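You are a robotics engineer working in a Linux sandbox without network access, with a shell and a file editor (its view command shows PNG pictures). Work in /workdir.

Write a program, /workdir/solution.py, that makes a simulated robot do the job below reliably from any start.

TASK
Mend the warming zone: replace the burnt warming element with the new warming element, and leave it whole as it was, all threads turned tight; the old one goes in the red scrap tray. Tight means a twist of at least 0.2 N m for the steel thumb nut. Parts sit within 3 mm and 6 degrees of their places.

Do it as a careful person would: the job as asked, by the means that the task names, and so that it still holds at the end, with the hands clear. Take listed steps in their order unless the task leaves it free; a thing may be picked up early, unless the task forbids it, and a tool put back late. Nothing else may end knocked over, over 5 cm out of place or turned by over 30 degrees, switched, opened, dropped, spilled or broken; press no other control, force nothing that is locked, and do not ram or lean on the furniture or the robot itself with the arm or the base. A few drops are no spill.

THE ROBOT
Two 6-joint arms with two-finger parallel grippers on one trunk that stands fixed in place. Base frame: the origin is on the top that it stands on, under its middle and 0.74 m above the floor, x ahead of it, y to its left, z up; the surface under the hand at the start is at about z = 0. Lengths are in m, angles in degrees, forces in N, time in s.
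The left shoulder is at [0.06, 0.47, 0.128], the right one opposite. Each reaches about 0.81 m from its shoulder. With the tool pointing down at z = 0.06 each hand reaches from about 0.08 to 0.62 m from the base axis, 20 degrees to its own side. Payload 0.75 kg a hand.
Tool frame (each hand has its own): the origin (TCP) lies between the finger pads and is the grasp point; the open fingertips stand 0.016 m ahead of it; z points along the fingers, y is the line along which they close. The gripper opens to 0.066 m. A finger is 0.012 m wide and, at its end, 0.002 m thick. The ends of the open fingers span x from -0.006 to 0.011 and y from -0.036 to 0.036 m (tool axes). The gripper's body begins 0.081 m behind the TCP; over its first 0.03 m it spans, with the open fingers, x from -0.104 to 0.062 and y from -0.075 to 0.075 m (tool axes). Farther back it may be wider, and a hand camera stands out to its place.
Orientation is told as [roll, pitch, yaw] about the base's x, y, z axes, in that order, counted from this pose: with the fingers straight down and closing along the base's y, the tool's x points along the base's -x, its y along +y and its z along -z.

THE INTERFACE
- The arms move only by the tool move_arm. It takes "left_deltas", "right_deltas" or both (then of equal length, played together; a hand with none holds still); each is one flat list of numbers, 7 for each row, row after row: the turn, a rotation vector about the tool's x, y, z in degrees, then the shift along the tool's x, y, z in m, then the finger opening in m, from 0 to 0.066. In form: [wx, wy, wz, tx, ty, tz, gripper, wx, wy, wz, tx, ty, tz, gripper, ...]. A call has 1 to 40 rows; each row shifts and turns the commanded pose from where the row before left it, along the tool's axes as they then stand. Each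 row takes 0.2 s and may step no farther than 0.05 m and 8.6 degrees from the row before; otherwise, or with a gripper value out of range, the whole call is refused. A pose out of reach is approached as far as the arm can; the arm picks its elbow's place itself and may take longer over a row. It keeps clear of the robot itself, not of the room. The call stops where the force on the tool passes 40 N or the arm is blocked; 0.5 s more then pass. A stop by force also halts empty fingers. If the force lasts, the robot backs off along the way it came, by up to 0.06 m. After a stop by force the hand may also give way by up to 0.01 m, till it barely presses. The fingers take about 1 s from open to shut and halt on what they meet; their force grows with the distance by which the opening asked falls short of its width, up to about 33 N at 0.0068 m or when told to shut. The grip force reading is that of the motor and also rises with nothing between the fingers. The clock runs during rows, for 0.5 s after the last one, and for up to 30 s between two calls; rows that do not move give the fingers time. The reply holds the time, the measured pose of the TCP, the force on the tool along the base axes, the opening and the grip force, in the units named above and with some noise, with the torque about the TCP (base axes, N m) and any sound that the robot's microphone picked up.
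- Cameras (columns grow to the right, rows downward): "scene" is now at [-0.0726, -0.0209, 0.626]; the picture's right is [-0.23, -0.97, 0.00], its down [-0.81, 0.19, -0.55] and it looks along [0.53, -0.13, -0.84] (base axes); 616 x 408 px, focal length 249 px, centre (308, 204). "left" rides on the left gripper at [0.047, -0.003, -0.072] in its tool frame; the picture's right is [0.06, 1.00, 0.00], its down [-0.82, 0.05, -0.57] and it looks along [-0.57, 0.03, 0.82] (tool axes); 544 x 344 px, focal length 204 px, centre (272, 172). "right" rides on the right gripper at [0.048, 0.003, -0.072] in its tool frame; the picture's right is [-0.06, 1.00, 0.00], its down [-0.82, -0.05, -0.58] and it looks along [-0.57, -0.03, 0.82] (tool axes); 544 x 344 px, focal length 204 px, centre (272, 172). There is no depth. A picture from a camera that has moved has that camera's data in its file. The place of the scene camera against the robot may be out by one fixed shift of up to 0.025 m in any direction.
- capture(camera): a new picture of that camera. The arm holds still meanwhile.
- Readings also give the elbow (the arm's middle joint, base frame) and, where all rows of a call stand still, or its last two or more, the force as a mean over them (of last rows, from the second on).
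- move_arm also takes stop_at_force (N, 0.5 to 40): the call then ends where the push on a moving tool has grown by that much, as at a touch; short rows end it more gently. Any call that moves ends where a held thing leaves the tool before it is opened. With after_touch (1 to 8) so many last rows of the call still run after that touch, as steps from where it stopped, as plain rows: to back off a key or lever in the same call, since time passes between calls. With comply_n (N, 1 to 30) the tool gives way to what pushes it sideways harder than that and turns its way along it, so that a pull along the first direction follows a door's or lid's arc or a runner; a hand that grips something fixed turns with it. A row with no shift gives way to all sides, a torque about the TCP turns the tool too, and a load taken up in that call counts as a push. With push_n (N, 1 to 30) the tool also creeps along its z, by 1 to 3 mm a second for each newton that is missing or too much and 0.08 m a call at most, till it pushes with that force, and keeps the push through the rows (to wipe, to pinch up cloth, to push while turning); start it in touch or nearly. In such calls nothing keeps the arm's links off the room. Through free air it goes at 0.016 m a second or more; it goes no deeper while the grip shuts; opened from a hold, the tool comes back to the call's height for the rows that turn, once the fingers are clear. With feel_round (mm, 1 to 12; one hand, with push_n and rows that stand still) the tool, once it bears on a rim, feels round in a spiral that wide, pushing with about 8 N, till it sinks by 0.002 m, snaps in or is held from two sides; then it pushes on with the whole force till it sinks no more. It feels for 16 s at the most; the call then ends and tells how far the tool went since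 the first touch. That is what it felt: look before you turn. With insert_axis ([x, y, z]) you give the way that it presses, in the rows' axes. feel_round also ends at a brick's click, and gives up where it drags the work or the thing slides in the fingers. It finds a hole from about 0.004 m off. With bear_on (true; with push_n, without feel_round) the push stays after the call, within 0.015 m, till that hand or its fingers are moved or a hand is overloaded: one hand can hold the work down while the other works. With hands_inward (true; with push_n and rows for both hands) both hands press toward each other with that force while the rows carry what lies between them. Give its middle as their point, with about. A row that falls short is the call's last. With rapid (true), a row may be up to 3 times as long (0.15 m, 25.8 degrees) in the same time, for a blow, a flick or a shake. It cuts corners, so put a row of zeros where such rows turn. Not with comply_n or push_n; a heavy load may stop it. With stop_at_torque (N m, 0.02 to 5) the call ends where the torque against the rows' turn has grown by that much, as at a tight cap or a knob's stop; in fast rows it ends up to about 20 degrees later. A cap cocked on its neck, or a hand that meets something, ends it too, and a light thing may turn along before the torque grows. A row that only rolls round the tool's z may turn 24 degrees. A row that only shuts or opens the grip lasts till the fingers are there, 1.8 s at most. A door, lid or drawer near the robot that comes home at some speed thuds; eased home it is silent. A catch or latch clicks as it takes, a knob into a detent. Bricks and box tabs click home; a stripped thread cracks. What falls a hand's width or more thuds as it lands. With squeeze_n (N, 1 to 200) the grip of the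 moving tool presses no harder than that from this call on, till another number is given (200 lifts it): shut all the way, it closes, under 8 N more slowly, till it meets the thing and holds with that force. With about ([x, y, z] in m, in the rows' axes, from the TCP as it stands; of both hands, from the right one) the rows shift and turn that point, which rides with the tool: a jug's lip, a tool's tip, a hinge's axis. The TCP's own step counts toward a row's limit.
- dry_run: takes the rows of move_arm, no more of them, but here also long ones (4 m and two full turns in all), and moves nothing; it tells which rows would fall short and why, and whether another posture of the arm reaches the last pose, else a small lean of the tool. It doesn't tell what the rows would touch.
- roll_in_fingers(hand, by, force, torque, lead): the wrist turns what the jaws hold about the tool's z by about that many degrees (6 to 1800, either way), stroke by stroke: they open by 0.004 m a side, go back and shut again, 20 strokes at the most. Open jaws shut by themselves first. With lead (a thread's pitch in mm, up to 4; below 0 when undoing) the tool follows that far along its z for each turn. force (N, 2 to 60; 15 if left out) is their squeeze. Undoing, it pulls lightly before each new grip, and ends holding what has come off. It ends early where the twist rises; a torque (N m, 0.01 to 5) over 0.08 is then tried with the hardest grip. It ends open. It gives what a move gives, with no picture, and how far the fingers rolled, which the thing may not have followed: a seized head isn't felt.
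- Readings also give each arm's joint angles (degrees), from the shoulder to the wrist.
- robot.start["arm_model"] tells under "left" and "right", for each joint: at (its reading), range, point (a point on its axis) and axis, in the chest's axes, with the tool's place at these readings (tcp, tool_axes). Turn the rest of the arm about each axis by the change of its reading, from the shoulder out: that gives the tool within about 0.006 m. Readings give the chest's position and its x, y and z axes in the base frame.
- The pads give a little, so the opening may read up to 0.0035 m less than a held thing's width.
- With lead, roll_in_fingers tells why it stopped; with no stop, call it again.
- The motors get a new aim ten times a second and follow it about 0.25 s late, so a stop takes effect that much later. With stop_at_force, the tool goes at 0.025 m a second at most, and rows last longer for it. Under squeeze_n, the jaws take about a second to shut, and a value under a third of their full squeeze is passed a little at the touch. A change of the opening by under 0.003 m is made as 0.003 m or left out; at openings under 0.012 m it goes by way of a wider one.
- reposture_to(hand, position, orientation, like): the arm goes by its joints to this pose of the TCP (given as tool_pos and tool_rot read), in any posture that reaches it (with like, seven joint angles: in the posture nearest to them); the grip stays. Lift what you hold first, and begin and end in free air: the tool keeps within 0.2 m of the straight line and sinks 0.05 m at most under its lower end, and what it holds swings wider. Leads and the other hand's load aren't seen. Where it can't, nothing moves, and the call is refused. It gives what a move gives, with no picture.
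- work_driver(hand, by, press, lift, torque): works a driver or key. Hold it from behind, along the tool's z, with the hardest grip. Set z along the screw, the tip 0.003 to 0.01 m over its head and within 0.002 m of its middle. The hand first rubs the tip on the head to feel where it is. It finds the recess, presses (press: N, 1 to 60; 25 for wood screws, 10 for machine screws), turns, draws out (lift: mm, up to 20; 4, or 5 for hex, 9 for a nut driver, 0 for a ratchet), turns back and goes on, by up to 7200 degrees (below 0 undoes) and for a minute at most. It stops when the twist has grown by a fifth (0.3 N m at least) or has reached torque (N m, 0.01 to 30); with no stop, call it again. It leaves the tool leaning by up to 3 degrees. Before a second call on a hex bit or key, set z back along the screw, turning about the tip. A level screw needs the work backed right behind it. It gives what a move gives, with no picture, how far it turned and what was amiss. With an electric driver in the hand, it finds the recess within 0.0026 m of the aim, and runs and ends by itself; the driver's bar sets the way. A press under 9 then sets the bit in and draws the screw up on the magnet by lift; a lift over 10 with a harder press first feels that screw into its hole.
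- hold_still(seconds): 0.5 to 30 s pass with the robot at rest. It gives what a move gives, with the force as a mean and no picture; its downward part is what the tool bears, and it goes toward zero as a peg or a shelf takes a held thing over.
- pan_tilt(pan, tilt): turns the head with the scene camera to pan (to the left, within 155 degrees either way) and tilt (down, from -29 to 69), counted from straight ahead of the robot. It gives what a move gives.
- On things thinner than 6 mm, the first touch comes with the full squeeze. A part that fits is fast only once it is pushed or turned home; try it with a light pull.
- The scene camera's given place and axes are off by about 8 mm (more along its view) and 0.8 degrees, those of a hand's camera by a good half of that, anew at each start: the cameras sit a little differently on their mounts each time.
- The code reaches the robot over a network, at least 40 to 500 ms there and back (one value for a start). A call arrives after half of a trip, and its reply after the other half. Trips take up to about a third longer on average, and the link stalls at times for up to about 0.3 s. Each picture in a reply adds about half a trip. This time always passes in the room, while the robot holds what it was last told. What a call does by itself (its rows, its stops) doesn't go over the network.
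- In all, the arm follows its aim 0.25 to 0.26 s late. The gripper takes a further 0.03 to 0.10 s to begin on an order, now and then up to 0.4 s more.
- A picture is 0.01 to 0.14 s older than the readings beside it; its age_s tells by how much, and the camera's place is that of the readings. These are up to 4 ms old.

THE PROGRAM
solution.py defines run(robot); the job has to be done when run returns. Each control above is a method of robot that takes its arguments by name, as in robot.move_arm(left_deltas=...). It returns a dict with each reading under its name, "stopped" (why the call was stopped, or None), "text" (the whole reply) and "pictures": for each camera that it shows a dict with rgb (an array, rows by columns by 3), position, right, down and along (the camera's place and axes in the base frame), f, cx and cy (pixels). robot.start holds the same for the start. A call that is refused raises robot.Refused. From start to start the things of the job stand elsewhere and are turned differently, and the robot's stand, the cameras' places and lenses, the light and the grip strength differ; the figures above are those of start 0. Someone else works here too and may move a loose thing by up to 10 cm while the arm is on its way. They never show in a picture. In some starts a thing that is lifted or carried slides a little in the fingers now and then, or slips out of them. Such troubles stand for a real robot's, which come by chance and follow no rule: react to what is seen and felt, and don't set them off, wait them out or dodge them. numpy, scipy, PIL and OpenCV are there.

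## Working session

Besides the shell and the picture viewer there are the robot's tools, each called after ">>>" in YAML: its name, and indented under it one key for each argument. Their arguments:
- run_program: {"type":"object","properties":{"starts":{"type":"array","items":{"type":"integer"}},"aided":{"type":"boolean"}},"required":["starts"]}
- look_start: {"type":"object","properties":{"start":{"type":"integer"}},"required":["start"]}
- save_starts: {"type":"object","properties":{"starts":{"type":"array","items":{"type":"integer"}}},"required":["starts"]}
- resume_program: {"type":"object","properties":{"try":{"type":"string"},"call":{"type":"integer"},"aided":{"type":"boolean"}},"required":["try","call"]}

Start 0 reads:
t: 0.0
left_tool_pos: [0.3224, 0.1463, 0.2382]
left_tool_rot: [0.4, 0.4, -0.2]
left_force: [0.3, 0.3, -0.1]
left_moment: [0.0, -0.01, -0.02]
left_gripper_width: 0.0659
left_grasp_force: 0.0
left_joint angles: [50.9, 11.9, 0.0, 72.6, 0.1, 96.1, 50.7]
left_elbow: [0.1362, 0.3769, 0.4089]
right_tool_pos: [0.3244, -0.1418, 0.2381]
right_tool_rot: [-0.5, 0.4, 0.1]
right_force: [0.2, 0.6, -0.8]
right_moment: [-0.03, -0.01, 0.0]
right_gripper_width: 0.0659
right_grasp_force: 0.0
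right_joint angles: [51.1, 12.9, 0.0, 71.2, 0.0, 96.5, 51.0]
right_elbow: [0.139, -0.3731, 0.407]
chest position: [0.0002, 0.0001, 0.1281]
chest axes: [[1.0, 0.0, 0.0], [0.0, 1.0, 0.0], [0.0, 0.0, 1.0]]
head pan, tilt: [-13.5, 56.6]
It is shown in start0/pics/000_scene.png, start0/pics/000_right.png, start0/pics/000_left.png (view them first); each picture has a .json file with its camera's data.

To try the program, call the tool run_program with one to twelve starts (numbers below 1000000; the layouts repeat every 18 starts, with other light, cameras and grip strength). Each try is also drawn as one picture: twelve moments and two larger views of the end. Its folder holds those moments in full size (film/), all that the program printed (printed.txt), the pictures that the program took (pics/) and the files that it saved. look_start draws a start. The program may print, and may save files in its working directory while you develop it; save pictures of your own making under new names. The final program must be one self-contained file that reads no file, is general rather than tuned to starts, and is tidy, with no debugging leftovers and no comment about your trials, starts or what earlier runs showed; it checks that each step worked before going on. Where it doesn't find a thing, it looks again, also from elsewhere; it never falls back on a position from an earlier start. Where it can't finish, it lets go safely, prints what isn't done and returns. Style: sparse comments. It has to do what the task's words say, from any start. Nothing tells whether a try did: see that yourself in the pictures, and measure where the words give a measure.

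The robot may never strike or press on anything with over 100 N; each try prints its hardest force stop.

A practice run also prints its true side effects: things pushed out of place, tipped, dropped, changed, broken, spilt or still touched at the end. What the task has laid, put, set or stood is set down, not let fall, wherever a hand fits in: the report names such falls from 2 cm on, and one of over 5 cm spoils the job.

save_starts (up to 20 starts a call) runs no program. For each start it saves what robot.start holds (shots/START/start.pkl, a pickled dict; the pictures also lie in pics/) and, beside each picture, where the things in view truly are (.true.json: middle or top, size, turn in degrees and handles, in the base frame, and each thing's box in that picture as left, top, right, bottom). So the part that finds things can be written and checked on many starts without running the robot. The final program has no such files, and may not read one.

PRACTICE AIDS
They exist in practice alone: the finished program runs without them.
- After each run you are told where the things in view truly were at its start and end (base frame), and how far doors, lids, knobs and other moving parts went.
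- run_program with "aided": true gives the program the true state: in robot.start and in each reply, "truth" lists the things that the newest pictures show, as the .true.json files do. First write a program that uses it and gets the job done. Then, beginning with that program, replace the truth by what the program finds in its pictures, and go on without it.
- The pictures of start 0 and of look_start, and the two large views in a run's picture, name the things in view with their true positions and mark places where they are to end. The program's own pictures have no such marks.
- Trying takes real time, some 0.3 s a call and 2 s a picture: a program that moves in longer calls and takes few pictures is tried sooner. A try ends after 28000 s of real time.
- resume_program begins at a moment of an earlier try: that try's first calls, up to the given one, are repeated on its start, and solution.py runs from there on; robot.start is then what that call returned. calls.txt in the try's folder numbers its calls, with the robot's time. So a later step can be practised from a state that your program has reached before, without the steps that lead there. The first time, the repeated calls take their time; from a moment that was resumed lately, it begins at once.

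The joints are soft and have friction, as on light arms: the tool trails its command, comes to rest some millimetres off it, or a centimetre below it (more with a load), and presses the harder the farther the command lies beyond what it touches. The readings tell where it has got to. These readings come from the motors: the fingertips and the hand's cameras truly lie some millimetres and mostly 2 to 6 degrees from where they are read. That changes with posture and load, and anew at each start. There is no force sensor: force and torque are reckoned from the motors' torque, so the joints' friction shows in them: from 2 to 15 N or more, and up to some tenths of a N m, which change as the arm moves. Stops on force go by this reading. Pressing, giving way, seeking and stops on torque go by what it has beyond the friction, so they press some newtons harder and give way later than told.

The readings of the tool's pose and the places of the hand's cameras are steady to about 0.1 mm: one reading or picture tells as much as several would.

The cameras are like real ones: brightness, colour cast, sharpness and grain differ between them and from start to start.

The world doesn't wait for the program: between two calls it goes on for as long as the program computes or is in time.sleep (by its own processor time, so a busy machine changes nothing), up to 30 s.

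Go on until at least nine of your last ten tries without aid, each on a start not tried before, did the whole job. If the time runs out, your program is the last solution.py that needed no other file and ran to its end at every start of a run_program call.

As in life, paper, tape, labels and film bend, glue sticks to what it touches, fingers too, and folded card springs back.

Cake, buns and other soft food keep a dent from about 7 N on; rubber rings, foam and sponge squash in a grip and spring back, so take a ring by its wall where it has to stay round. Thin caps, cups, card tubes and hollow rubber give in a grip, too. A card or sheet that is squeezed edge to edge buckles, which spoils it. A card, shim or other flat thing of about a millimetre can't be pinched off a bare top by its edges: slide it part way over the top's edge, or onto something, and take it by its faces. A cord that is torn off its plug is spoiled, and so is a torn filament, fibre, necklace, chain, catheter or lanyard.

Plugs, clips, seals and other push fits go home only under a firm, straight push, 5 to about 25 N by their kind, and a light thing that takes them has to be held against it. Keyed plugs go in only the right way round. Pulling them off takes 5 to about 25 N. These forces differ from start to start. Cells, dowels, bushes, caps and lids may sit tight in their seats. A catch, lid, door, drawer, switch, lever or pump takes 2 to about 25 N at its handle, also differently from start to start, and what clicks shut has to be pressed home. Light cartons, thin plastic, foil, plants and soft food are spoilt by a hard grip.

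```bash
cd /workdir; ls -laR . | head -50; cat start0/pics/*.json; nproc; free -g; python3 -c "import cv2, scipy, numpy; print(cv2.__version__, scipy.__version__, numpy.__version__)"
```

```text
.:
total 16
drwxr-xr-x  4 agent agent 4096 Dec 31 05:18 .
drwxr-xr-x 22 root  root  4096 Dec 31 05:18 ..
drwxr-xr-x  2 agent agent 4096 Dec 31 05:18 pics
drwxr-xr-x  3 agent agent 4096 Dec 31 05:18 start0

./pics:
total 8
drwxr-xr-x 2 agent agent 4096 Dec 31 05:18 .
drwxr-xr-x 4 agent agent 4096 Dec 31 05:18 ..

./start0:
total 12
drwxr-xr-x 3 agent agent 4096 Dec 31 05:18 .
drwxr-xr-x 4 agent agent 4096 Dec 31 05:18 ..
drwxr-xr-x 2 agent agent 4096 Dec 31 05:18 pics

./start0/pics:
total 924
drwxr-xr-x 2 agent agent   4096 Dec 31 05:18 .
drwxr-xr-x 3 agent agent   4096 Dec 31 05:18 ..
-rw-r--r-- 1 agent agent    198 Jan  1  1970 000_left.json
-rw-r--r-- 1 agent agent 281888 Jan  1  1970 000_left.png
-rw-r--r-- 1 agent agent    201 Jan  1  1970 000_right.json
-rw-r--r-- 1 agent agent 240830 Jan  1  1970 000_right.png
-rw-r--r-- 1 agent agent    199 Jan  1  1970 000_scene.json
-rw-r--r-- 1 agent agent 399551 Jan  1  1970 000_scene.png
{"position": [0.2758, 0.1433, 0.3103], "right": [-0.0579, 0.9983, 0.0072], "down": [0.8207, 0.0434, 0.5697], "along": [0.5684, 0.0389, -0.8218], "f": 203.5, "cx": 272.0, "cy": 172.0, "age_s": 0.048}{"position": [0.2763, -0.1392, 0.3101], "right": [0.0575, 0.9983, -0.0082], "down": [0.8201, -0.0426, 0.5707], "along": [0.5693, -0.0395, -0.8212], "f": 203.5, "cx": 272.0, "cy": 172.0, "age_s": 0.043}{"position": [-0.0726, -0.0209, 0.626], "right": [-0.2328, -0.9725, 0.0], "down": [-0.8123, 0.1945, -0.5499], "along": [0.5348, -0.128, -0.8352], "f": 249.2, "cx": 308.0, "cy": 204.0, "age_s": 0.038}2
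               total        used        free      shared  buff/cache   available
Mem:               3           0           3           0           0           3
Swap:              0           0           0
4.12.0 1.16.1 2.3.5
```

View /workdir/start0/pics/000_scene.png

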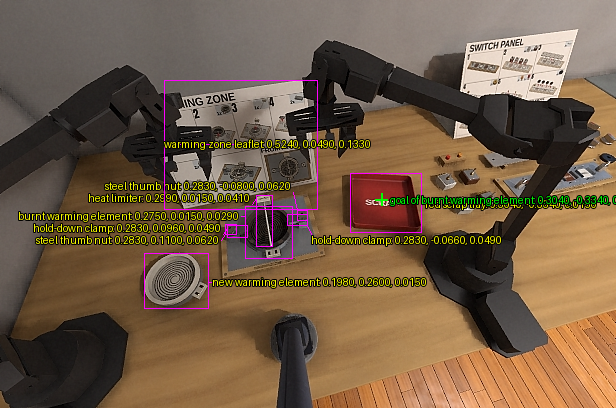

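View /workdir/start0/pics/000_right.png

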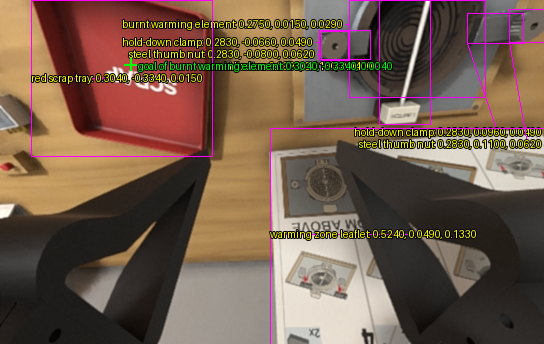

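View /workdir/start0/pics/000_left.png

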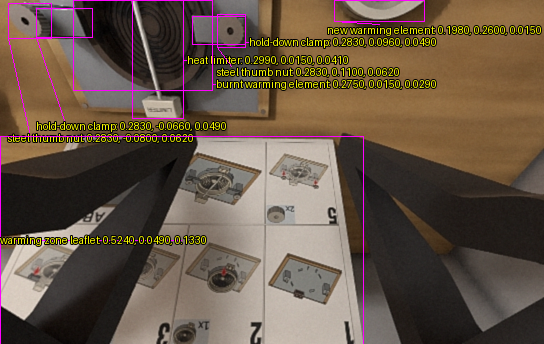

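>>> save_starts:
  starts: [0,1,2,3,4,5,6,7,8,9,10,11,12,13,14,15,16,17]

```text
shots/0: start.pkl, pics/000_scene.true.json, pics/000_right.true.json, pics/000_left.true.json
shots/1: start.pkl, pics/000_scene.true.json, pics/000_right.true.json, pics/000_left.true.json
shots/2: start.pkl, pics/000_scene.true.json, pics/000_right.true.json, pics/000_left.true.json
shots/3: start.pkl, pics/000_scene.true.json, pics/000_right.true.json, pics/000_left.true.json
shots/4: start.pkl, pics/000_scene.true.json, pics/000_right.true.json, pics/000_left.true.json
shots/5: start.pkl, pics/000_scene.true.json, pics/000_right.true.json, pics/000_left.true.json
shots/6: start.pkl, pics/000_scene.true.json, pics/000_right.true.json, pics/000_left.true.json
shots/7: start.pkl, pics/000_scene.true.json, pics/000_right.true.json, pics/000_left.true.json
shots/8: start.pkl, pics/000_scene.true.json, pics/000_right.true.json, pics/000_left.true.json
shots/9: start.pkl, pics/000_scene.true.json, pics/000_right.true.json, pics/000_left.true.json
shots/10: start.pkl, pics/000_scene.true.json, pics/000_right.true.json, pics/000_left.true.json
shots/11: start.pkl, pics/000_scene.true.json, pics/000_right.true.json, pics/000_left.true.json
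shots/12: start.pkl, pics/000_scene.true.json, pics/000_right.true.json, pics/000_left.true.json
shots/13: start.pkl, pics/000_scene.true.json, pics/000_right.true.json, pics/000_left.true.json
shots/14: start.pkl, pics/000_scene.true.json, pics/000_right.true.json, pics/000_left.true.json
shots/15: start.pkl, pics/000_scene.true.json, pics/000_right.true.json, pics/000_left.true.json
shots/16: start.pkl, pics/000_scene.true.json, pics/000_right.true.json, pics/000_left.true.json
shots/17: start.pkl, pics/000_scene.true.json, pics/000_right.true.json, pics/000_left.true.json
```

```bash
cd /workdir; ls shots/0 shots/0/pics; cat shots/0/pics/000_scene.true.json; echo; python3 -c "
import pickle
s=pickle.load(open('shots/0/start.pkl','rb'))
for k,v in s.items():
    if k!='pictures': print(k, v)
print({k:{a:(b.shape if hasattr(b,'shape') else b) for a,b in v.items()} for k,v in s['pictures'].items()})
"
```

```text
shots/0:
pics
start.pkl

shots/0/pics:
000_left.json
000_left.png
000_left.true.json
000_right.json
000_right.png
000_right.true.json
000_scene.json
000_scene.png
000_scene.true.json
{"time_s": 0.0, "things": [{"name": "new warming element", "centre": [0.198, 0.26, 0.015], "size": [0.13, 0.146, 0.03], "yaw": -35.0, "tilt": 0, "foot_top_z": [0.0, 0.03], "box": [144, 253, 208, 308]}, {"name": "hold-down clamp", "centre": [0.283, 0.096, 0.049], "size": [0.051, 0.022, 0.01], "yaw": -90.0, "tilt": 0, "foot_top_z": [0.044, 0.054], "box": [227, 225, 247, 237]}, {"name": "hold-down clamp", "centre": [0.283, -0.066, 0.049], "size": [0.051, 0.022, 0.01], "yaw": 90.0, "tilt": 0, "foot_top_z": [0.044, 0.054], "box": [287, 214, 307, 225]}, {"name": "heat limiter", "centre": [0.299, 0.015, 0.041], "size": [0.038, 0.158, 0.031], "yaw": -90.0, "tilt": 0, "foot_top_z": [0.025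, 0.056], "box": [256, 195, 272, 246]}, {"name": "steel thumb nut", "centre": [0.283, 0.11, 0.062], "size": [0.026, 0.026, 0.015], "yaw": -90.0, "tilt": 0, "foot_top_z": [0.054, 0.069], "box": [225, 224, 236, 234]}, {"name": "steel thumb nut", "centre": [0.283, -0.08, 0.062], "size": [0.026, 0.026, 0.015], "yaw": -90.0, "tilt": 0, "foot_top_z": [0.054, 0.069], "box": [297, 210, 307, 220]}, {"name": "burnt warming element", "centre": [0.275, 0.015, 0.029], "size": [0.13, 0.146, 0.03], "yaw": -90.0, "tilt": 0, "foot_top_z": [0.014, 0.044], "box": [245, 206, 292, 258]}, {"name": "red scrap tray", "top": [0.304, -0.334, 0.004], "size": [0.18, 0.18], "yaw": -107.0}, {"name": "warming zone leaflet", "centre": [0.524, 0.049, 0.133], "size": [0.42, 0.193, 0.265], "yaw": -89.0, "tilt": 0, "foot_top_z": [0.0, 0.265], "box": [164, 80, 317, 209]}, {"name": "red scrap tray", "centre": [0.304, -0.334, 0.015], "size": [0.19, 0.19, 0.03], "yaw": -107.0, "tilt": 0, "foot_top_z": [0.0, 0.03], "box": [350, 173, 421, 232]}]}
stopped None
text t: 0.0
left_tool_pos: [0.3224, 0.1463, 0.2382]
left_tool_rot: [0.4, 0.4, -0.2]
left_force: [0.3, 0.3, -0.1]
left_moment: [0.0, -0.01, -0.02]
left_gripper_width: 0.0659
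left_grasp_force: 0.0
left_joint angles: [50.9, 11.9, 0.0, 72.6, 0.1, 96.1, 50.7]
left_elbow: [0.1362, 0.3769, 0.4089]
right_tool_pos: [0.3244, -0.1418, 0.2381]
right_tool_rot: [-0.5, 0.4, 0.1]
right_force: [0.2, 0.6, -0.8]
right_moment: [-0.03, -0.01, 0.0]
right_gripper_width: 0.0659
right_grasp_force: 0.0
right_joint angles: [51.1, 12.9, 0.0, 71.2, 0.0, 96.5, 51.0]
right_elbow: [0.139, -0.3731, 0.407]
chest position: [0.0002, 0.0001, 0.1281]
chest axes: [[1.0, 0.0, 0.0], [0.0, 1.0, 0.0], [0.0, 0.0, 1.0]]
head pan, tilt: [-13.5, 56.6]
t 0.0
left_tool_pos [0.3224, 0.1463, 0.2382]
left_tool_rot [0.4, 0.4, -0.2]
left_force [0.3, 0.3, -0.1]
left_moment [0.0, -0.01, -0.02]
left_gripper_width 0.0659
left_grasp_force 0.0
left_joint angles [50.9, 11.9, 0.0, 72.6, 0.1, 96.1, 50.7]
left_elbow [0.1362, 0.3769, 0.4089]
right_tool_pos [0.3244, -0.1418, 0.2381]
right_tool_rot [-0.5, 0.4, 0.1]
right_force [0.2, 0.6, -0.8]
right_moment [-0.03, -0.01, 0.0]
right_gripper_width 0.0659
right_grasp_force 0.0
right_joint angles [51.1, 12.9, 0.0, 71.2, 0.0, 96.5, 51.0]
right_elbow [0.139, -0.3731, 0.407]
chest position [0.0002, 0.0001, 0.1281]
chest axes [[1.0, 0.0, 0.0], [0.0, 1.0, 0.0], [0.0, 0.0, 1.0]]
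head pan, tilt [-13.5, 56.6]
arm_model {'left': {'at': [50.92, 11.9, 0.01, 72.62, 0.13, 96.08, 50.73], 'range': [[-175.0, 175.0], [-104.0, 70.0], [0.0, 0.0], [2.0, 178.0], [-175.0, 175.0], [-105.0, 126.0], [-175.0, 175.0]], 'point': [[0.06, 0.47, -0.048], [0.06, 0.47, 0.0], [0.06, 0.47, 0.0], [0.1357, 0.3767, 0.2813], [0.2612, 0.2222, 0.3004], [0.324, 0.1449, 0.31], [0.3231, 0.1456, 0.2052]], 'axis': [[0.0, 0.0, -1.0], [0.7763, 0.6304, 0.0], [0.0, 0.0, 0.0], [0.7763, 0.6304, 0.0], [-0.6275, 0.7727, -0.0955], [0.7764, 0.6302, -0.0023], [0.0084, -0.0068, 0.9999]], 'slides': [False, False, False, False, False, False, False], 'tcp': [0.3224, 0.1463, 0.1102], 'tool_axes': [[-1.0, 0.0027, 0.0077], [0.0027, 1.0, 0.0067], [-0.0076, 0.0067, -0.9999]]}, 'right': {'at': [51.13, 12.94, 0.0, 71.17, 0.04, 96.51, 50.98], 'range': [[-175.0, 175.0], [-104.0, 70.0], [0.0, 0.0], [2.0, 178.0], [-175.0, 175.0], [-105.0, 126.0], [-175.0, 175.0]], 'point': [[0.06, -0.47, -0.048], [0.06, -0.47, 0.0], [0.06, -0.47, 0.0], [0.1386, -0.3725, 0.2791], [0.2634, -0.2176, 0.2996], [0.3258, -0.1402, 0.3099], [0.3251, -0.141, 0.2051]], 'axis': [[0.0, 0.0, 1.0], [-0.7786, 0.6276, 0.0], [0.0, 0.0, 0.0], [-0.7786, 0.6276, 0.0], [0.6242, 0.7745, 0.1026], [-0.7786, 0.6275, 0.0006], [-0.0073, -0.008, -0.9999]], 'slides': [False, False, False, False, False, False, False], 'tcp': [0.3245, -0.1418, 0.1101], 'tool_axes': [[-1.0, -0.0019, 0.0065], [-0.0019, 1.0, -0.008], [-0.0065, -0.008, -0.9999]]}}
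{'scene': {'position': (3,), 'right': (3,), 'down': (3,), 'along': (3,), 'f': 249.2, 'cx': 308.0, 'cy': 204.0, 'age_s': 0.038, 'rgb': (408, 616, 3)}, 'right': {'position': (3,), 'right': (3,), 'down': (3,), 'along': (3,), 'f': 203.5, 'cx': 272.0, 'cy': 172.0, 'age_s': 0.043, 'rgb': (344, 544, 3)}, 'left': {'position': (3,), 'right': (3,), 'down': (3,), 'along': (3,), 'f': 203.5, 'cx': 272.0, 'cy': 172.0, 'age_s': 0.048, 'rgb': (344, 544, 3)}}
```

```bash
cd /workdir; python3 -c "
import json,pickle
for i in range(18):
    t=json.load(open(f'shots/{i}/pics/000_scene.true.json'))['things']
    s=pickle.load(open(f'shots/{i}/start.pkl','rb'))
    print('---',i, s['head pan, tilt'], s['pictures']['scene']['position'], s['pictures']['scene']['f'], s['pictures']['left']['f'], s['pictures']['scene']['rgb'].shape, s['pictures']['left']['rgb'].shape, s['left_tool_pos'], s['arm_model']['left']['point'][1], s['chest position'])
    for x in t: print('   ',x['name'],x.get('centre',x.get('top')),x['size'],x['yaw'],x.get('foot_top_z'))
"
python3 -c "
from PIL import Image
for k in range(3):
    W=Image.new('RGB',(616*3,408*2))
    for j in range(6):
        W.paste(Image.open(f'/workdir/shots/{k*6+j}/pics/000_scene.png'),(616*(j%3),408*(j//3)))
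    W.save(f'/tmp/m{k}.png')
"
```

```text
--- 0 [-13.5, 56.6] [-0.0726 -0.0209  0.626 ] 249.2 203.5 (408, 616, 3) (344, 544, 3) [0.3224, 0.1463, 0.2382] [0.06, 0.47, 0.0] [0.0002, 0.0001, 0.1281]
    new warming element [0.198, 0.26, 0.015] [0.13, 0.146, 0.03] -35.0 [0.0, 0.03]
    hold-down clamp [0.283, 0.096, 0.049] [0.051, 0.022, 0.01] -90.0 [0.044, 0.054]
    hold-down clamp [0.283, -0.066, 0.049] [0.051, 0.022, 0.01] 90.0 [0.044, 0.054]
    heat limiter [0.299, 0.015, 0.041] [0.038, 0.158, 0.031] -90.0 [0.025, 0.056]
    steel thumb nut [0.283, 0.11, 0.062] [0.026, 0.026, 0.015] -90.0 [0.054, 0.069]
    steel thumb nut [0.283, -0.08, 0.062] [0.026, 0.026, 0.015] -90.0 [0.054, 0.069]
    burnt warming element [0.275, 0.015, 0.029] [0.13, 0.146, 0.03] -90.0 [0.014, 0.044]
    red scrap tray [0.304, -0.334, 0.004] [0.18, 0.18] -107.0 None
    warming zone leaflet [0.524, 0.049, 0.133] [0.42, 0.193, 0.265] -89.0 [0.0, 0.265]
    red scrap tray [0.304, -0.334, 0.015] [0.19, 0.19, 0.03] -107.0 [0.0, 0.03]
--- 1 [15.6, 56.7] [-0.0735  0.024   0.6259] 254.4 203.5 (408, 616, 3) (344, 544, 3) [0.3064, 0.1789, 0.2382] [0.06, 0.47, 0.0] [0.0001, -0.0, 0.128]
    new warming element [0.2, 0.267, 0.015] [0.13, 0.146, 0.03] 158.0 [0.0, 0.03]
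    hold-down clamp [0.333, 0.146, 0.049] [0.051, 0.022, 0.01] -90.0 [0.044, 0.054]
    hold-down clamp [0.333, -0.016, 0.049] [0.051, 0.022, 0.01] 90.0 [0.044, 0.054]
    heat limiter [0.349, 0.065, 0.041] [0.038, 0.158, 0.031] -90.0 [0.025, 0.056]
    steel thumb nut [0.333, 0.16, 0.062] [0.026, 0.026, 0.015] -90.0 [0.054, 0.069]
    steel thumb nut [0.333, -0.03, 0.062] [0.026, 0.026, 0.015] -90.0 [0.054, 0.069]
    burnt warming element [0.325, 0.065, 0.029] [0.13, 0.146, 0.03] -90.0 [0.014, 0.044]
    red scrap tray [0.313, -0.217, 0.004] [0.18, 0.18] -111.0 None
    red scrap tray [0.313, -0.217, 0.015] [0.19, 0.19, 0.03] -111.0 [0.0, 0.03]
    warming zone leaflet [0.659, 0.1, 0.133] [0.42, 0.193, 0.265] -83.0 [0.0, 0.265]
--- 2 [-3.1, 60.1] [-0.0758 -0.0045  0.6207] 281.5 203.5 (408, 616, 3) (344, 544, 3) [0.3309, 0.127, 0.2372] [0.06, 0.47, 0.0] [-0.0001, -0.0001, 0.128]
    new warming element [0.205, 0.259, 0.015] [0.13, 0.146, 0.03] -3.0 [0.0, 0.03]
    hold-down clamp [0.333, 0.047, 0.049] [0.051, 0.022, 0.01] -90.0 [0.044, 0.054]
    hold-down clamp [0.333, -0.116, 0.049] [0.051, 0.022, 0.01] 90.0 [0.044, 0.054]
    heat limiter [0.349, -0.035, 0.041] [0.038, 0.158, 0.031] -90.0 [0.025, 0.056]
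    steel thumb nut [0.333, 0.06, 0.062] [0.026, 0.026, 0.015] -90.0 [0.054, 0.069]
    steel thumb nut [0.333, -0.13, 0.062] [0.026, 0.026, 0.015] -90.0 [0.054, 0.069]
    burnt warming element [0.325, -0.035, 0.029] [0.13, 0.146, 0.03] -90.0 [0.014, 0.044]
    red scrap tray [0.276, -0.308, 0.004] [0.18, 0.18] -105.0 None
    warming zone leaflet [0.553, 0.062, 0.133] [0.42, 0.193, 0.265] -91.0 [0.0, 0.265]
    red scrap tray [0.276, -0.308, 0.015] [0.19, 0.19, 0.03] -105.0 [0.0, 0.03]
--- 3 [13.1, 58.2] [-0.0749  0.0197  0.6236] 255.6 203.5 (408, 616, 3) (344, 544, 3) [0.284, 0.2125, 0.3033] [0.06, 0.47, 0.0] [0.0001, -0.0001, 0.1281]
    new warming element [0.218, 0.306, 0.015] [0.13, 0.146, 0.03] 19.0 [0.0, 0.03]
    hold-down clamp [0.333, 0.147, 0.049] [0.051, 0.022, 0.01] -90.0 [0.044, 0.054]
    hold-down clamp [0.333, -0.016, 0.049] [0.051, 0.022, 0.01] 90.0 [0.044, 0.054]
    heat limiter [0.349, 0.065, 0.041] [0.038, 0.158, 0.031] -90.0 [0.025, 0.056]
    steel thumb nut [0.333, 0.16, 0.062] [0.026, 0.026, 0.015] -90.0 [0.054, 0.069]
    steel thumb nut [0.333, -0.03, 0.062] [0.026, 0.026, 0.015] -90.0 [0.054, 0.069]
    burnt warming element [0.325, 0.065, 0.029] [0.13, 0.146, 0.03] -90.0 [0.014, 0.044]
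    red scrap tray [0.339, -0.246, 0.004] [0.18, 0.18] -59.0 None
    red scrap tray [0.339, -0.246, 0.015] [0.19, 0.19, 0.03] -59.0 [0.0, 0.03]
    warming zone leaflet [0.64, 0.004, 0.133] [0.42, 0.193, 0.265] -100.0 [0.0, 0.265]
--- 4 [-4.1, 59.7] [-0.0753 -0.006   0.6213] 303.9 203.5 (408, 616, 3) (344, 544, 3) [0.3452, 0.0811, 0.2367] [0.06, 0.47, 0.0] [-0.0001, 0.0, 0.1282]
    new warming element [0.232, 0.228, 0.015] [0.13, 0.146, 0.03] 148.0 [0.0, 0.03]
    hold-down clamp [0.333, 0.046, 0.049] [0.051, 0.022, 0.01] -90.0 [0.044, 0.054]
    hold-down clamp [0.333, -0.116, 0.049] [0.051, 0.022, 0.01] 90.0 [0.044, 0.054]
    heat limiter [0.349, -0.035, 0.041] [0.038, 0.158, 0.031] -90.0 [0.025, 0.056]
    steel thumb nut [0.333, 0.06, 0.062] [0.026, 0.026, 0.015] -90.0 [0.054, 0.069]
    steel thumb nut [0.333, -0.13, 0.062] [0.026, 0.026, 0.015] -90.0 [0.054, 0.069]
    burnt warming element [0.325, -0.035, 0.029] [0.13, 0.146, 0.03] -90.0 [0.014, 0.044]
    red scrap tray [0.291, -0.332, 0.004] [0.18, 0.18] -125.0 None
    warming zone leaflet [0.576, -0.036, 0.133] [0.42, 0.193, 0.265] -90.0 [0.0, 0.265]
    red scrap tray [0.291, -0.332, 0.015] [0.19, 0.19, 0.03] -125.0 [0.0, 0.03]
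--- 5 [-3.1, 67.1] [-0.0882 -0.0038  0.6112] 296.5 203.5 (408, 616, 3) (344, 544, 3) [0.3264, 0.1374, 0.2371] [0.06, 0.47, 0.0] [-0.0001, -0.0, 0.1279]
    new warming element [0.274, 0.292, 0.015] [0.13, 0.146, 0.03] 4.0 [0.0, 0.03]
    hold-down clamp [0.283, 0.046, 0.049] [0.051, 0.022, 0.01] -90.0 [0.044, 0.054]
    hold-down clamp [0.283, -0.116, 0.049] [0.051, 0.022, 0.01] 90.0 [0.044, 0.054]
    heat limiter [0.299, -0.035, 0.041] [0.038, 0.158, 0.031] -90.0 [0.025, 0.056]
    steel thumb nut [0.283, 0.06, 0.062] [0.026, 0.026, 0.015] -90.0 [0.054, 0.069]
    steel thumb nut [0.283, -0.13, 0.062] [0.026, 0.026, 0.015] -90.0 [0.054, 0.069]
    burnt warming element [0.275, -0.035, 0.029] [0.13, 0.146, 0.03] -90.0 [0.014, 0.044]
    red scrap tray [0.225, -0.297, 0.004] [0.18, 0.18] -83.0 None
    white burner switch [0.332, -0.61, 0.026] [0.04, 0.053, 0.052] -84.0 [0.0, 0.052]
    red pilot light [0.413, -0.663, 0.018] [0.013, 0.013, 0.024] 90.0 [0.006, 0.031]
    white burner switch [0.237, -0.611, 0.026] [0.04, 0.053, 0.052] -97.0 [0.0, 0.052]
    lamp holder [0.413, -0.685, 0.01] [0.08, 0.036, 0.02] -90.0 [0.0, 0.02]
    orange pilot light [0.413, -0.707, 0.018] [0.013, 0.013, 0.024] 90.0 [0.006, 0.031]
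    brown burner switch [0.332, -0.695, 0.026] [0.04, 0.053, 0.052] -93.0 [0.0, 0.052]
    red scrap tray [0.225, -0.297, 0.015] [0.19, 0.19, 0.03] -83.0 [0.0, 0.03]
    brown burner switch [0.237, -0.695, 0.026] [0.04, 0.053, 0.052] -86.0 [0.0, 0.052]
--- 6 [-7.6, 50.7] [-0.0621 -0.0132  0.6358] 263.4 203.5 (408, 616, 3) (344, 544, 3) [0.3376, 0.1081, 0.2364] [0.06, 0.47, 0.0] [0.0002, 0.0001, 0.1279]
    new warming element [0.37, 0.212, 0.015] [0.13, 0.146, 0.03] -114.0 [0.0, 0.03]
    hold-down clamp [0.333, 0.046, 0.049] [0.051, 0.022, 0.01] -90.0 [0.044, 0.054]
    hold-down clamp [0.333, -0.116, 0.049] [0.051, 0.022, 0.01] 90.0 [0.044, 0.054]
    heat limiter [0.349, -0.035, 0.041] [0.038, 0.158, 0.031] -90.0 [0.025, 0.056]
    steel thumb nut [0.333, 0.06, 0.062] [0.026, 0.026, 0.015] -90.0 [0.054, 0.069]
    steel thumb nut [0.333, -0.13, 0.062] [0.026, 0.026, 0.015] -90.0 [0.054, 0.069]
    burnt warming element [0.325, -0.035, 0.029] [0.13, 0.146, 0.03] -90.0 [0.014, 0.044]
    red scrap tray [0.304, -0.379, 0.004] [0.18, 0.18] -82.0 None
    red scrap tray [0.304, -0.379, 0.015] [0.19, 0.19, 0.03] -82.0 [0.0, 0.03]
    warming zone leaflet [0.601, -0.159, 0.133] [0.42, 0.193, 0.265] -98.0 [0.0, 0.265]
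--- 7 [-15.9, 50.0] [-0.064  -0.0274  0.6369] 236.1 203.5 (408, 616, 3) (344, 544, 3) [0.2846, 0.0583, 0.2736] [0.06, 0.47, 0.0] [0.0, -0.0001, 0.1282]
    new warming element [0.228, 0.27, 0.015] [0.13, 0.146, 0.03] 85.0 [0.0, 0.03]
    hold-down clamp [0.333, 0.047, 0.049] [0.051, 0.022, 0.01] -90.0 [0.044, 0.054]
    hold-down clamp [0.333, -0.116, 0.049] [0.051, 0.022, 0.01] 90.0 [0.044, 0.054]
    heat limiter [0.349, -0.035, 0.041] [0.038, 0.158, 0.031] -90.0 [0.025, 0.056]
    steel thumb nut [0.333, 0.06, 0.062] [0.026, 0.026, 0.015] -90.0 [0.054, 0.069]
    steel thumb nut [0.333, -0.13, 0.062] [0.026, 0.026, 0.015] -90.0 [0.054, 0.069]
    burnt warming element [0.325, -0.035, 0.029] [0.13, 0.146, 0.03] -90.0 [0.014, 0.044]
    red scrap tray [0.359, -0.364, 0.004] [0.18, 0.18] -127.0 None
    red scrap tray [0.359, -0.364, 0.015] [0.19, 0.19, 0.03] -127.0 [0.0, 0.03]
    warming zone leaflet [0.623, 0.053, 0.133] [0.42, 0.193, 0.265] -84.0 [0.0, 0.265]
--- 8 [-6.5, 64.1] [-0.0833 -0.0087  0.615 ] 277.3 203.5 (408, 616, 3) (344, 544, 3) [0.32, 0.1521, 0.274] [0.06, 0.47, 0.0] [-0.0002, 0.0, 0.1278]
    new warming element [0.21, 0.275, 0.015] [0.13, 0.146, 0.03] 121.0 [0.0, 0.03]
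    hold-down clamp [0.283, 0.097, 0.049] [0.051, 0.022, 0.01] -90.0 [0.044, 0.054]
    hold-down clamp [0.283, -0.066, 0.049] [0.051, 0.022, 0.01] 90.0 [0.044, 0.054]
    heat limiter [0.299, 0.015, 0.041] [0.038, 0.158, 0.031] -90.0 [0.025, 0.056]
    steel thumb nut [0.283, 0.11, 0.062] [0.026, 0.026, 0.015] -90.0 [0.054, 0.069]
    steel thumb nut [0.283, -0.08, 0.062] [0.026, 0.026, 0.015] -90.0 [0.054, 0.069]
    burnt warming element [0.275, 0.015, 0.029] [0.13, 0.146, 0.03] -90.0 [0.014, 0.044]
    red scrap tray [0.285, -0.285, 0.004] [0.18, 0.18] -86.0 None
    red scrap tray [0.285, -0.285, 0.015] [0.19, 0.19, 0.03] -86.0 [0.0, 0.03]
    warming zone leaflet [0.584, -0.05, 0.133] [0.42, 0.193, 0.265] -84.0 [0.0, 0.265]
--- 9 [-3.1, 56.0] [-0.0693 -0.0049  0.6269] 280.2 203.5 (408, 616, 3) (344, 544, 3) [0.3284, 0.1329, 0.2375] [0.06, 0.47, 0.0] [-0.0001, 0.0001, 0.128]
    new warming element [0.254, 0.294, 0.015] [0.13, 0.146, 0.03] 147.0 [0.0, 0.03]
    hold-down clamp [0.283, 0.096, 0.049] [0.051, 0.022, 0.01] -90.0 [0.044, 0.054]
    hold-down clamp [0.283, -0.066, 0.049] [0.051, 0.022, 0.01] 90.0 [0.044, 0.054]
    heat limiter [0.299, 0.015, 0.041] [0.038, 0.158, 0.031] -90.0 [0.025, 0.056]
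    steel thumb nut [0.283, 0.11, 0.062] [0.026, 0.026, 0.015] -90.0 [0.054, 0.069]
    steel thumb nut [0.283, -0.08, 0.062] [0.026, 0.026, 0.015] -90.0 [0.054, 0.069]
    burnt warming element [0.275, 0.015, 0.029] [0.13, 0.146, 0.03] -90.0 [0.014, 0.044]
    red scrap tray [0.213, -0.257, 0.004] [0.18, 0.18] -99.0 None
    warming zone leaflet [0.547, 0.005, 0.133] [0.42, 0.193, 0.265] -95.0 [0.0, 0.265]
    red scrap tray [0.213, -0.257, 0.015] [0.19, 0.19, 0.03] -99.0 [0.0, 0.03]
--- 10 [9.6, 54.0] [-0.0674  0.0156  0.6301] 291.2 203.5 (408, 616, 3) (344, 544, 3) [0.318, 0.1576, 0.2371] [0.06, 0.47, 0.0] [-0.0, 0.0001, 0.1281]
    new warming element [0.214, 0.239, 0.015] [0.13, 0.146, 0.03] -103.0 [0.0, 0.03]
    hold-down clamp [0.283, 0.096, 0.049] [0.051, 0.022, 0.01] -90.0 [0.044, 0.054]
    hold-down clamp [0.283, -0.066, 0.049] [0.051, 0.022, 0.01] 90.0 [0.044, 0.054]
    heat limiter [0.299, 0.015, 0.041] [0.038, 0.158, 0.031] -90.0 [0.025, 0.056]
    steel thumb nut [0.283, 0.11, 0.062] [0.026, 0.026, 0.015] -90.0 [0.054, 0.069]
    steel thumb nut [0.283, -0.08, 0.062] [0.026, 0.026, 0.015] -90.0 [0.054, 0.069]
    burnt warming element [0.275, 0.015, 0.029] [0.13, 0.146, 0.03] -90.0 [0.014, 0.044]
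    red scrap tray [0.261, -0.259, 0.004] [0.18, 0.18] -85.0 None
    red scrap tray [0.261, -0.259, 0.015] [0.19, 0.19, 0.03] -85.0 [0.0, 0.03]
    warming zone leaflet [0.589, -0.023, 0.133] [0.42, 0.193, 0.265] -94.0 [0.0, 0.265]
--- 11 [-2.2, 52.5] [-0.0639 -0.0037  0.6326] 264.3 203.5 (408, 616, 3) (344, 544, 3) [0.3351, 0.2503, 0.2389] [0.06, 0.47, 0.0] [-0.0, 0.0001, 0.1279]
    new warming element [0.303, 0.349, 0.015] [0.13, 0.146, 0.03] -151.0 [0.0, 0.03]
    hold-down clamp [0.333, 0.147, 0.049] [0.051, 0.022, 0.01] -90.0 [0.044, 0.054]
    hold-down clamp [0.333, -0.016, 0.049] [0.051, 0.022, 0.01] 90.0 [0.044, 0.054]
    heat limiter [0.349, 0.065, 0.041] [0.038, 0.158, 0.031] -90.0 [0.025, 0.056]
    steel thumb nut [0.333, 0.16, 0.062] [0.026, 0.026, 0.015] -90.0 [0.054, 0.069]
    steel thumb nut [0.333, -0.03, 0.062] [0.026, 0.026, 0.015] -90.0 [0.054, 0.069]
    burnt warming element [0.325, 0.065, 0.029] [0.13, 0.146, 0.03] -90.0 [0.014, 0.044]
    red scrap tray [0.262, -0.268, 0.004] [0.18, 0.18] -90.0 None
    red scrap tray [0.262, -0.268, 0.015] [0.19, 0.19, 0.03] -90.0 [0.0, 0.03]
    warming zone leaflet [0.583, 0.093, 0.133] [0.42, 0.193, 0.265] -101.0 [0.0, 0.265]
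--- 12 [-1.5, 61.8] [-0.0786 -0.0022  0.6183] 294.3 203.5 (408, 616, 3) (344, 544, 3) [0.3221, 0.147, 0.238] [0.06, 0.47, 0.0] [-0.0, -0.0, 0.128]
    new warming element [0.189, 0.311, 0.015] [0.13, 0.146, 0.03] -150.0 [0.0, 0.03]
    hold-down clamp [0.283, 0.096, 0.049] [0.051, 0.022, 0.01] -90.0 [0.044, 0.054]
    hold-down clamp [0.283, -0.066, 0.049] [0.051, 0.022, 0.01] 90.0 [0.044, 0.054]
    heat limiter [0.299, 0.015, 0.041] [0.038, 0.158, 0.031] -90.0 [0.025, 0.056]
    steel thumb nut [0.283, 0.11, 0.062] [0.026, 0.026, 0.015] -90.0 [0.054, 0.069]
    steel thumb nut [0.283, -0.08, 0.062] [0.026, 0.026, 0.015] -90.0 [0.054, 0.069]
    burnt warming element [0.275, 0.015, 0.029] [0.13, 0.146, 0.03] -90.0 [0.014, 0.044]
    red scrap tray [0.252, -0.333, 0.004] [0.18, 0.18] -66.0 None
    warming zone leaflet [0.519, 0.134, 0.133] [0.42, 0.193, 0.265] -86.0 [0.0, 0.265]
    red scrap tray [0.252, -0.333, 0.015] [0.19, 0.19, 0.03] -66.0 [0.0, 0.03]
--- 13 [-7.3, 65.4] [-0.0856 -0.0095  0.6133] 243.6 203.5 (408, 616, 3) (344, 544, 3) [0.3185, 0.1549, 0.2374] [0.06, 0.47, 0.0] [-0.0, 0.0001, 0.1279]
    new warming element [0.15, 0.268, 0.015] [0.13, 0.146, 0.03] 21.0 [0.0, 0.03]
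    hold-down clamp [0.283, 0.096, 0.049] [0.051, 0.022, 0.01] -90.0 [0.044, 0.054]
    hold-down clamp [0.283, -0.066, 0.049] [0.051, 0.022, 0.01] 90.0 [0.044, 0.054]
    heat limiter [0.299, 0.015, 0.041] [0.038, 0.158, 0.031] -90.0 [0.025, 0.056]
    steel thumb nut [0.283, 0.11, 0.062] [0.026, 0.026, 0.015] -90.0 [0.054, 0.069]
    steel thumb nut [0.283, -0.08, 0.062] [0.026, 0.026, 0.015] -90.0 [0.054, 0.069]
    burnt warming element [0.275, 0.015, 0.029] [0.13, 0.146, 0.03] -90.0 [0.014, 0.044]
    red scrap tray [0.353, -0.31, 0.004] [0.18, 0.18] -82.0 None
    red scrap tray [0.353, -0.31, 0.015] [0.19, 0.19, 0.03] -82.0 [0.0, 0.03]
    warming zone leaflet [0.595, 0.045, 0.133] [0.42, 0.193, 0.265] -80.0 [0.0, 0.265]
--- 14 [2.3, 61.7] [-0.0786  0.0033  0.6183] 292.1 203.5 (408, 616, 3) (344, 544, 3) [0.3068, 0.1771, 0.2378] [0.06, 0.47, 0.0] [-0.0001, 0.0001, 0.1279]
    new warming element [0.343, 0.346, 0.015] [0.13, 0.146, 0.03] -18.0 [0.0, 0.03]
    hold-down clamp [0.333, 0.147, 0.049] [0.051, 0.022, 0.01] -90.0 [0.044, 0.054]
    hold-down clamp [0.333, -0.016, 0.049] [0.051, 0.022, 0.01] 90.0 [0.044, 0.054]
    heat limiter [0.349, 0.065, 0.041] [0.038, 0.158, 0.031] -90.0 [0.025, 0.056]
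    steel thumb nut [0.333, 0.16, 0.062] [0.026, 0.026, 0.015] -90.0 [0.054, 0.069]
    steel thumb nut [0.333, -0.03, 0.062] [0.026, 0.026, 0.015] -90.0 [0.054, 0.069]
    burnt warming element [0.325, 0.065, 0.029] [0.13, 0.146, 0.03] -90.0 [0.014, 0.044]
    red scrap tray [0.197, -0.243, 0.004] [0.18, 0.18] -117.0 None
    warming zone leaflet [0.585, -0.039, 0.133] [0.42, 0.193, 0.265] -81.0 [0.0, 0.265]
    red scrap tray [0.197, -0.243, 0.015] [0.19, 0.19, 0.03] -117.0 [0.0, 0.03]
--- 15 [-9.6, 62.6] [-0.0811 -0.0133  0.6171] 240.6 203.5 (408, 616, 3) (344, 544, 3) [0.3162, 0.1606, 0.2372] [0.06, 0.47, 0.0] [0.0001, -0.0001, 0.1278]
    new warming element [0.353, 0.307, 0.015] [0.13, 0.146, 0.03] -99.0 [0.0, 0.03]
    hold-down clamp [0.283, 0.096, 0.049] [0.051, 0.022, 0.01] -90.0 [0.044, 0.054]
    hold-down clamp [0.283, -0.066, 0.049] [0.051, 0.022, 0.01] 90.0 [0.044, 0.054]
    heat limiter [0.299, 0.015, 0.041] [0.038, 0.158, 0.031] -90.0 [0.025, 0.056]
    steel thumb nut [0.283, 0.11, 0.062] [0.026, 0.026, 0.015] -90.0 [0.054, 0.069]
    steel thumb nut [0.283, -0.08, 0.062] [0.026, 0.026, 0.015] -90.0 [0.054, 0.069]
    burnt warming element [0.275, 0.015, 0.029] [0.13, 0.146, 0.03] -90.0 [0.014, 0.044]
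    red scrap tray [0.219, -0.268, 0.004] [0.18, 0.18] -108.0 None
    warming zone leaflet [0.532, -0.078, 0.133] [0.42, 0.193, 0.265] -87.0 [0.0, 0.265]
    red scrap tray [0.219, -0.268, 0.015] [0.19, 0.19, 0.03] -108.0 [0.0, 0.03]
--- 16 [16.3, 68.8] [-0.094   0.0192  0.6091] 268.6 203.5 (408, 616, 3) (344, 544, 3) [0.2997, 0.1893, 0.2814] [0.06, 0.47, 0.0] [0.0001, 0.0002, 0.1279]
    new warming element [0.198, 0.276, 0.015] [0.13, 0.146, 0.03] 109.0 [0.0, 0.03]
    hold-down clamp [0.333, 0.147, 0.049] [0.051, 0.022, 0.01] -90.0 [0.044, 0.054]
    hold-down clamp [0.333, -0.016, 0.049] [0.051, 0.022, 0.01] 90.0 [0.044, 0.054]
    heat limiter [0.349, 0.065, 0.041] [0.038, 0.158, 0.031] -90.0 [0.025, 0.056]
    steel thumb nut [0.333, 0.16, 0.062] [0.026, 0.026, 0.015] -90.0 [0.054, 0.069]
    steel thumb nut [0.333, -0.03, 0.062] [0.026, 0.026, 0.015] -90.0 [0.054, 0.069]
    burnt warming element [0.325, 0.065, 0.029] [0.13, 0.146, 0.03] -90.0 [0.014, 0.044]
    red scrap tray [0.272, -0.233, 0.004] [0.18, 0.18] -91.0 None
    red scrap tray [0.272, -0.233, 0.015] [0.19, 0.19, 0.03] -91.0 [0.0, 0.03]
    warming zone leaflet [0.602, 0.101, 0.133] [0.42, 0.193, 0.265] -74.0 [0.0, 0.265]
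--- 17 [0.4, 50.4] [-6.080e-02  6.000e-04  6.362e-01] 300.5 203.5 (408, 616, 3) (344, 544, 3) [0.3141, 0.1641, 0.2373] [0.06, 0.47, 0.0] [-0.0001, -0.0001, 0.1282]
    new warming element [0.23, 0.306, 0.015] [0.13, 0.146, 0.03] -171.0 [0.0, 0.03]
    hold-down clamp [0.333, 0.147, 0.049] [0.051, 0.022, 0.01] -90.0 [0.044, 0.054]
    hold-down clamp [0.333, -0.016, 0.049] [0.051, 0.022, 0.01] 90.0 [0.044, 0.054]
    heat limiter [0.349, 0.065, 0.041] [0.038, 0.158, 0.031] -90.0 [0.025, 0.056]
    steel thumb nut [0.333, 0.16, 0.062] [0.026, 0.026, 0.015] -90.0 [0.054, 0.069]
    steel thumb nut [0.333, -0.03, 0.062] [0.026, 0.026, 0.015] -90.0 [0.054, 0.069]
    burnt warming element [0.325, 0.065, 0.029] [0.13, 0.146, 0.03] -90.0 [0.014, 0.044]
    red scrap tray [0.353, -0.267, 0.004] [0.18, 0.18] -88.0 None
    red scrap tray [0.353, -0.267, 0.015] [0.19, 0.19, 0.03] -88.0 [0.0, 0.03]
    warming zone leaflet [0.581, 0.101, 0.133] [0.42, 0.193, 0.265] -92.0 [0.0, 0.265]
```

View /tmp/m0.png

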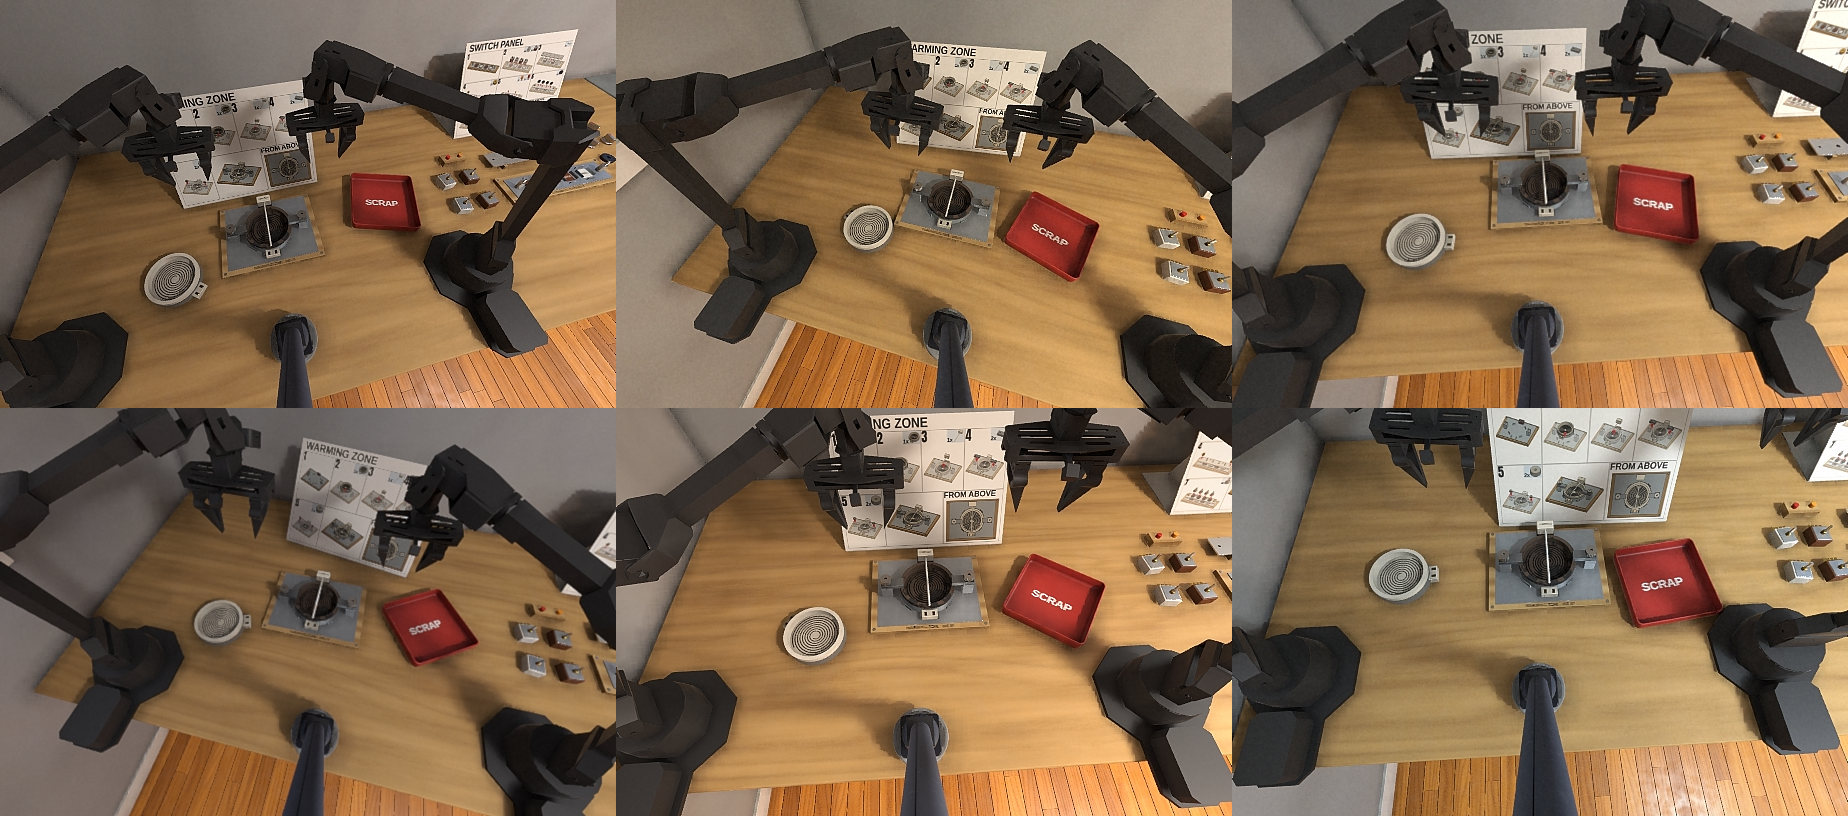

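```bash
mkdir -p /workdir/dev && cd /workdir && cat > dev/base0.py <<'EOF'
import numpy as np, pickle, json
from scipy.spatial.transform import Rotation as Rot
R0=np.diag([-1.,1.,-1.])
def ori(roll=0,pitch=0,yaw=0): return Rot.from_euler('xyz',[roll,pitch,yaw],degrees=True).as_matrix()@R0
def yp(yaw,pitch=0): return ori(0,pitch,yaw)
class Arm:
    def __init__(s,robot,side):
        s.r=robot;s.side=side;s.last=robot.start
        s.p,s.R=s.pose();s.g=min(0.066,robot.start[side+'_gripper_width'])
    def pose(s):
        return np.array(s.last[s.side+'_tool_pos']),ori(*s.last[s.side+'_tool_rot'])
    def rows(s,p,R,g,step=0.04,turn=8,n=None):
        rv=Rot.from_matrix(s.R.T@R).as_rotvec(degrees=True)
        n=n or max(1,int(np.ceil(max(np.linalg.norm(p-s.p)/step,np.linalg.norm(rv)/turn))))
        out=[];Rc=s.R.copy();d=Rot.from_rotvec(rv/n,degrees=True).as_matrix()
        for i in range(n):
            out+= list(rv/n)+list(Rc.T@(p-s.p)/n)+[g];Rc=Rc@d
        return [float(v) for v in out]
    def go(s,p=None,R=None,g=None,step=0.04,turn=8,n=None,still=0,frommeas=False,**kw):
        if frommeas: s.p,s.R=s.pose()
        p=s.p if p is None else np.array(p,float);R=s.R if R is None else R;g=s.g if g is None else g
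        rows=s.rows(p,R,g,step,turn,n)+[0,0,0,0,0,0,g]*still
        s.last=s.r.move_arm(**{s.side+'_deltas':rows},**kw)
        s.p,s.R,s.g=p,R,g
        s.show()
        return s.last
    def show(s,tag=''):
        pm,Rm=s.pose();L=s.last;k=s.side
        print(tag,k,'t',L['t'],'cmd',s.p.round(4),'err mm',((pm-s.p)*1e3).round(1),'rot',Rot.from_matrix(Rm@s.R.T).as_rotvec(degrees=True).round(1),'F',L[k+'_force'],'M',L[k+'_moment'],'w',L[k+'_gripper_width'],L[k+'_grasp_force'],'q',L[k+'_joint angles'],L['stopped'],list(L['pictures']))
EOF
cat dev/base0.py > solution.py; cat >> solution.py <<'EOF'
def run(robot):
    L=Arm(robot,'left');R=Arm(robot,'right')
    R.go([0.25,-0.35,0.24])
    print(R.last['text'])
    R.go(); R.go()
    L.go([0.30,0.015,0.16])
    print(L.last['text'])
    L.go();L.go()
    print(robot.capture(camera='left')['text'])
    L.go([0.25,0.015,0.12]);robot.capture(camera='left')
    L.go([0.22,0.015,0.09]);robot.capture(camera='left')
    L.go([0.32,0.015,0.09]);robot.capture(camera='left')
    L.go([0.27,0.11,0.10]);robot.capture(camera='left')
    L.go([0.283,0.15,0.10],yp(-90));robot.capture(camera='left')
    L.go([0.36,0.07,0.09],yp(-90));robot.capture(camera='left')
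    L.go([0.20,0.07,0.09],yp(-90));robot.capture(camera='left')
    L.go([0.30,0.15,0.2],yp(0));
    for y in (0.18,0.09,0.0,-0.09):
        L.go([0.42,y,0.22],yp(0,-35));robot.capture(camera='left')
    for y in (-0.09,0.04,0.16):
        L.go([0.39,y,0.13],yp(0,-35));robot.capture(camera='left')
    L.go([0.25,0.35,0.24],yp(0))
    robot.pan_tilt(pan=0,tilt=50);robot.capture(camera='scene')
EOF
```

```text
(no output)
```

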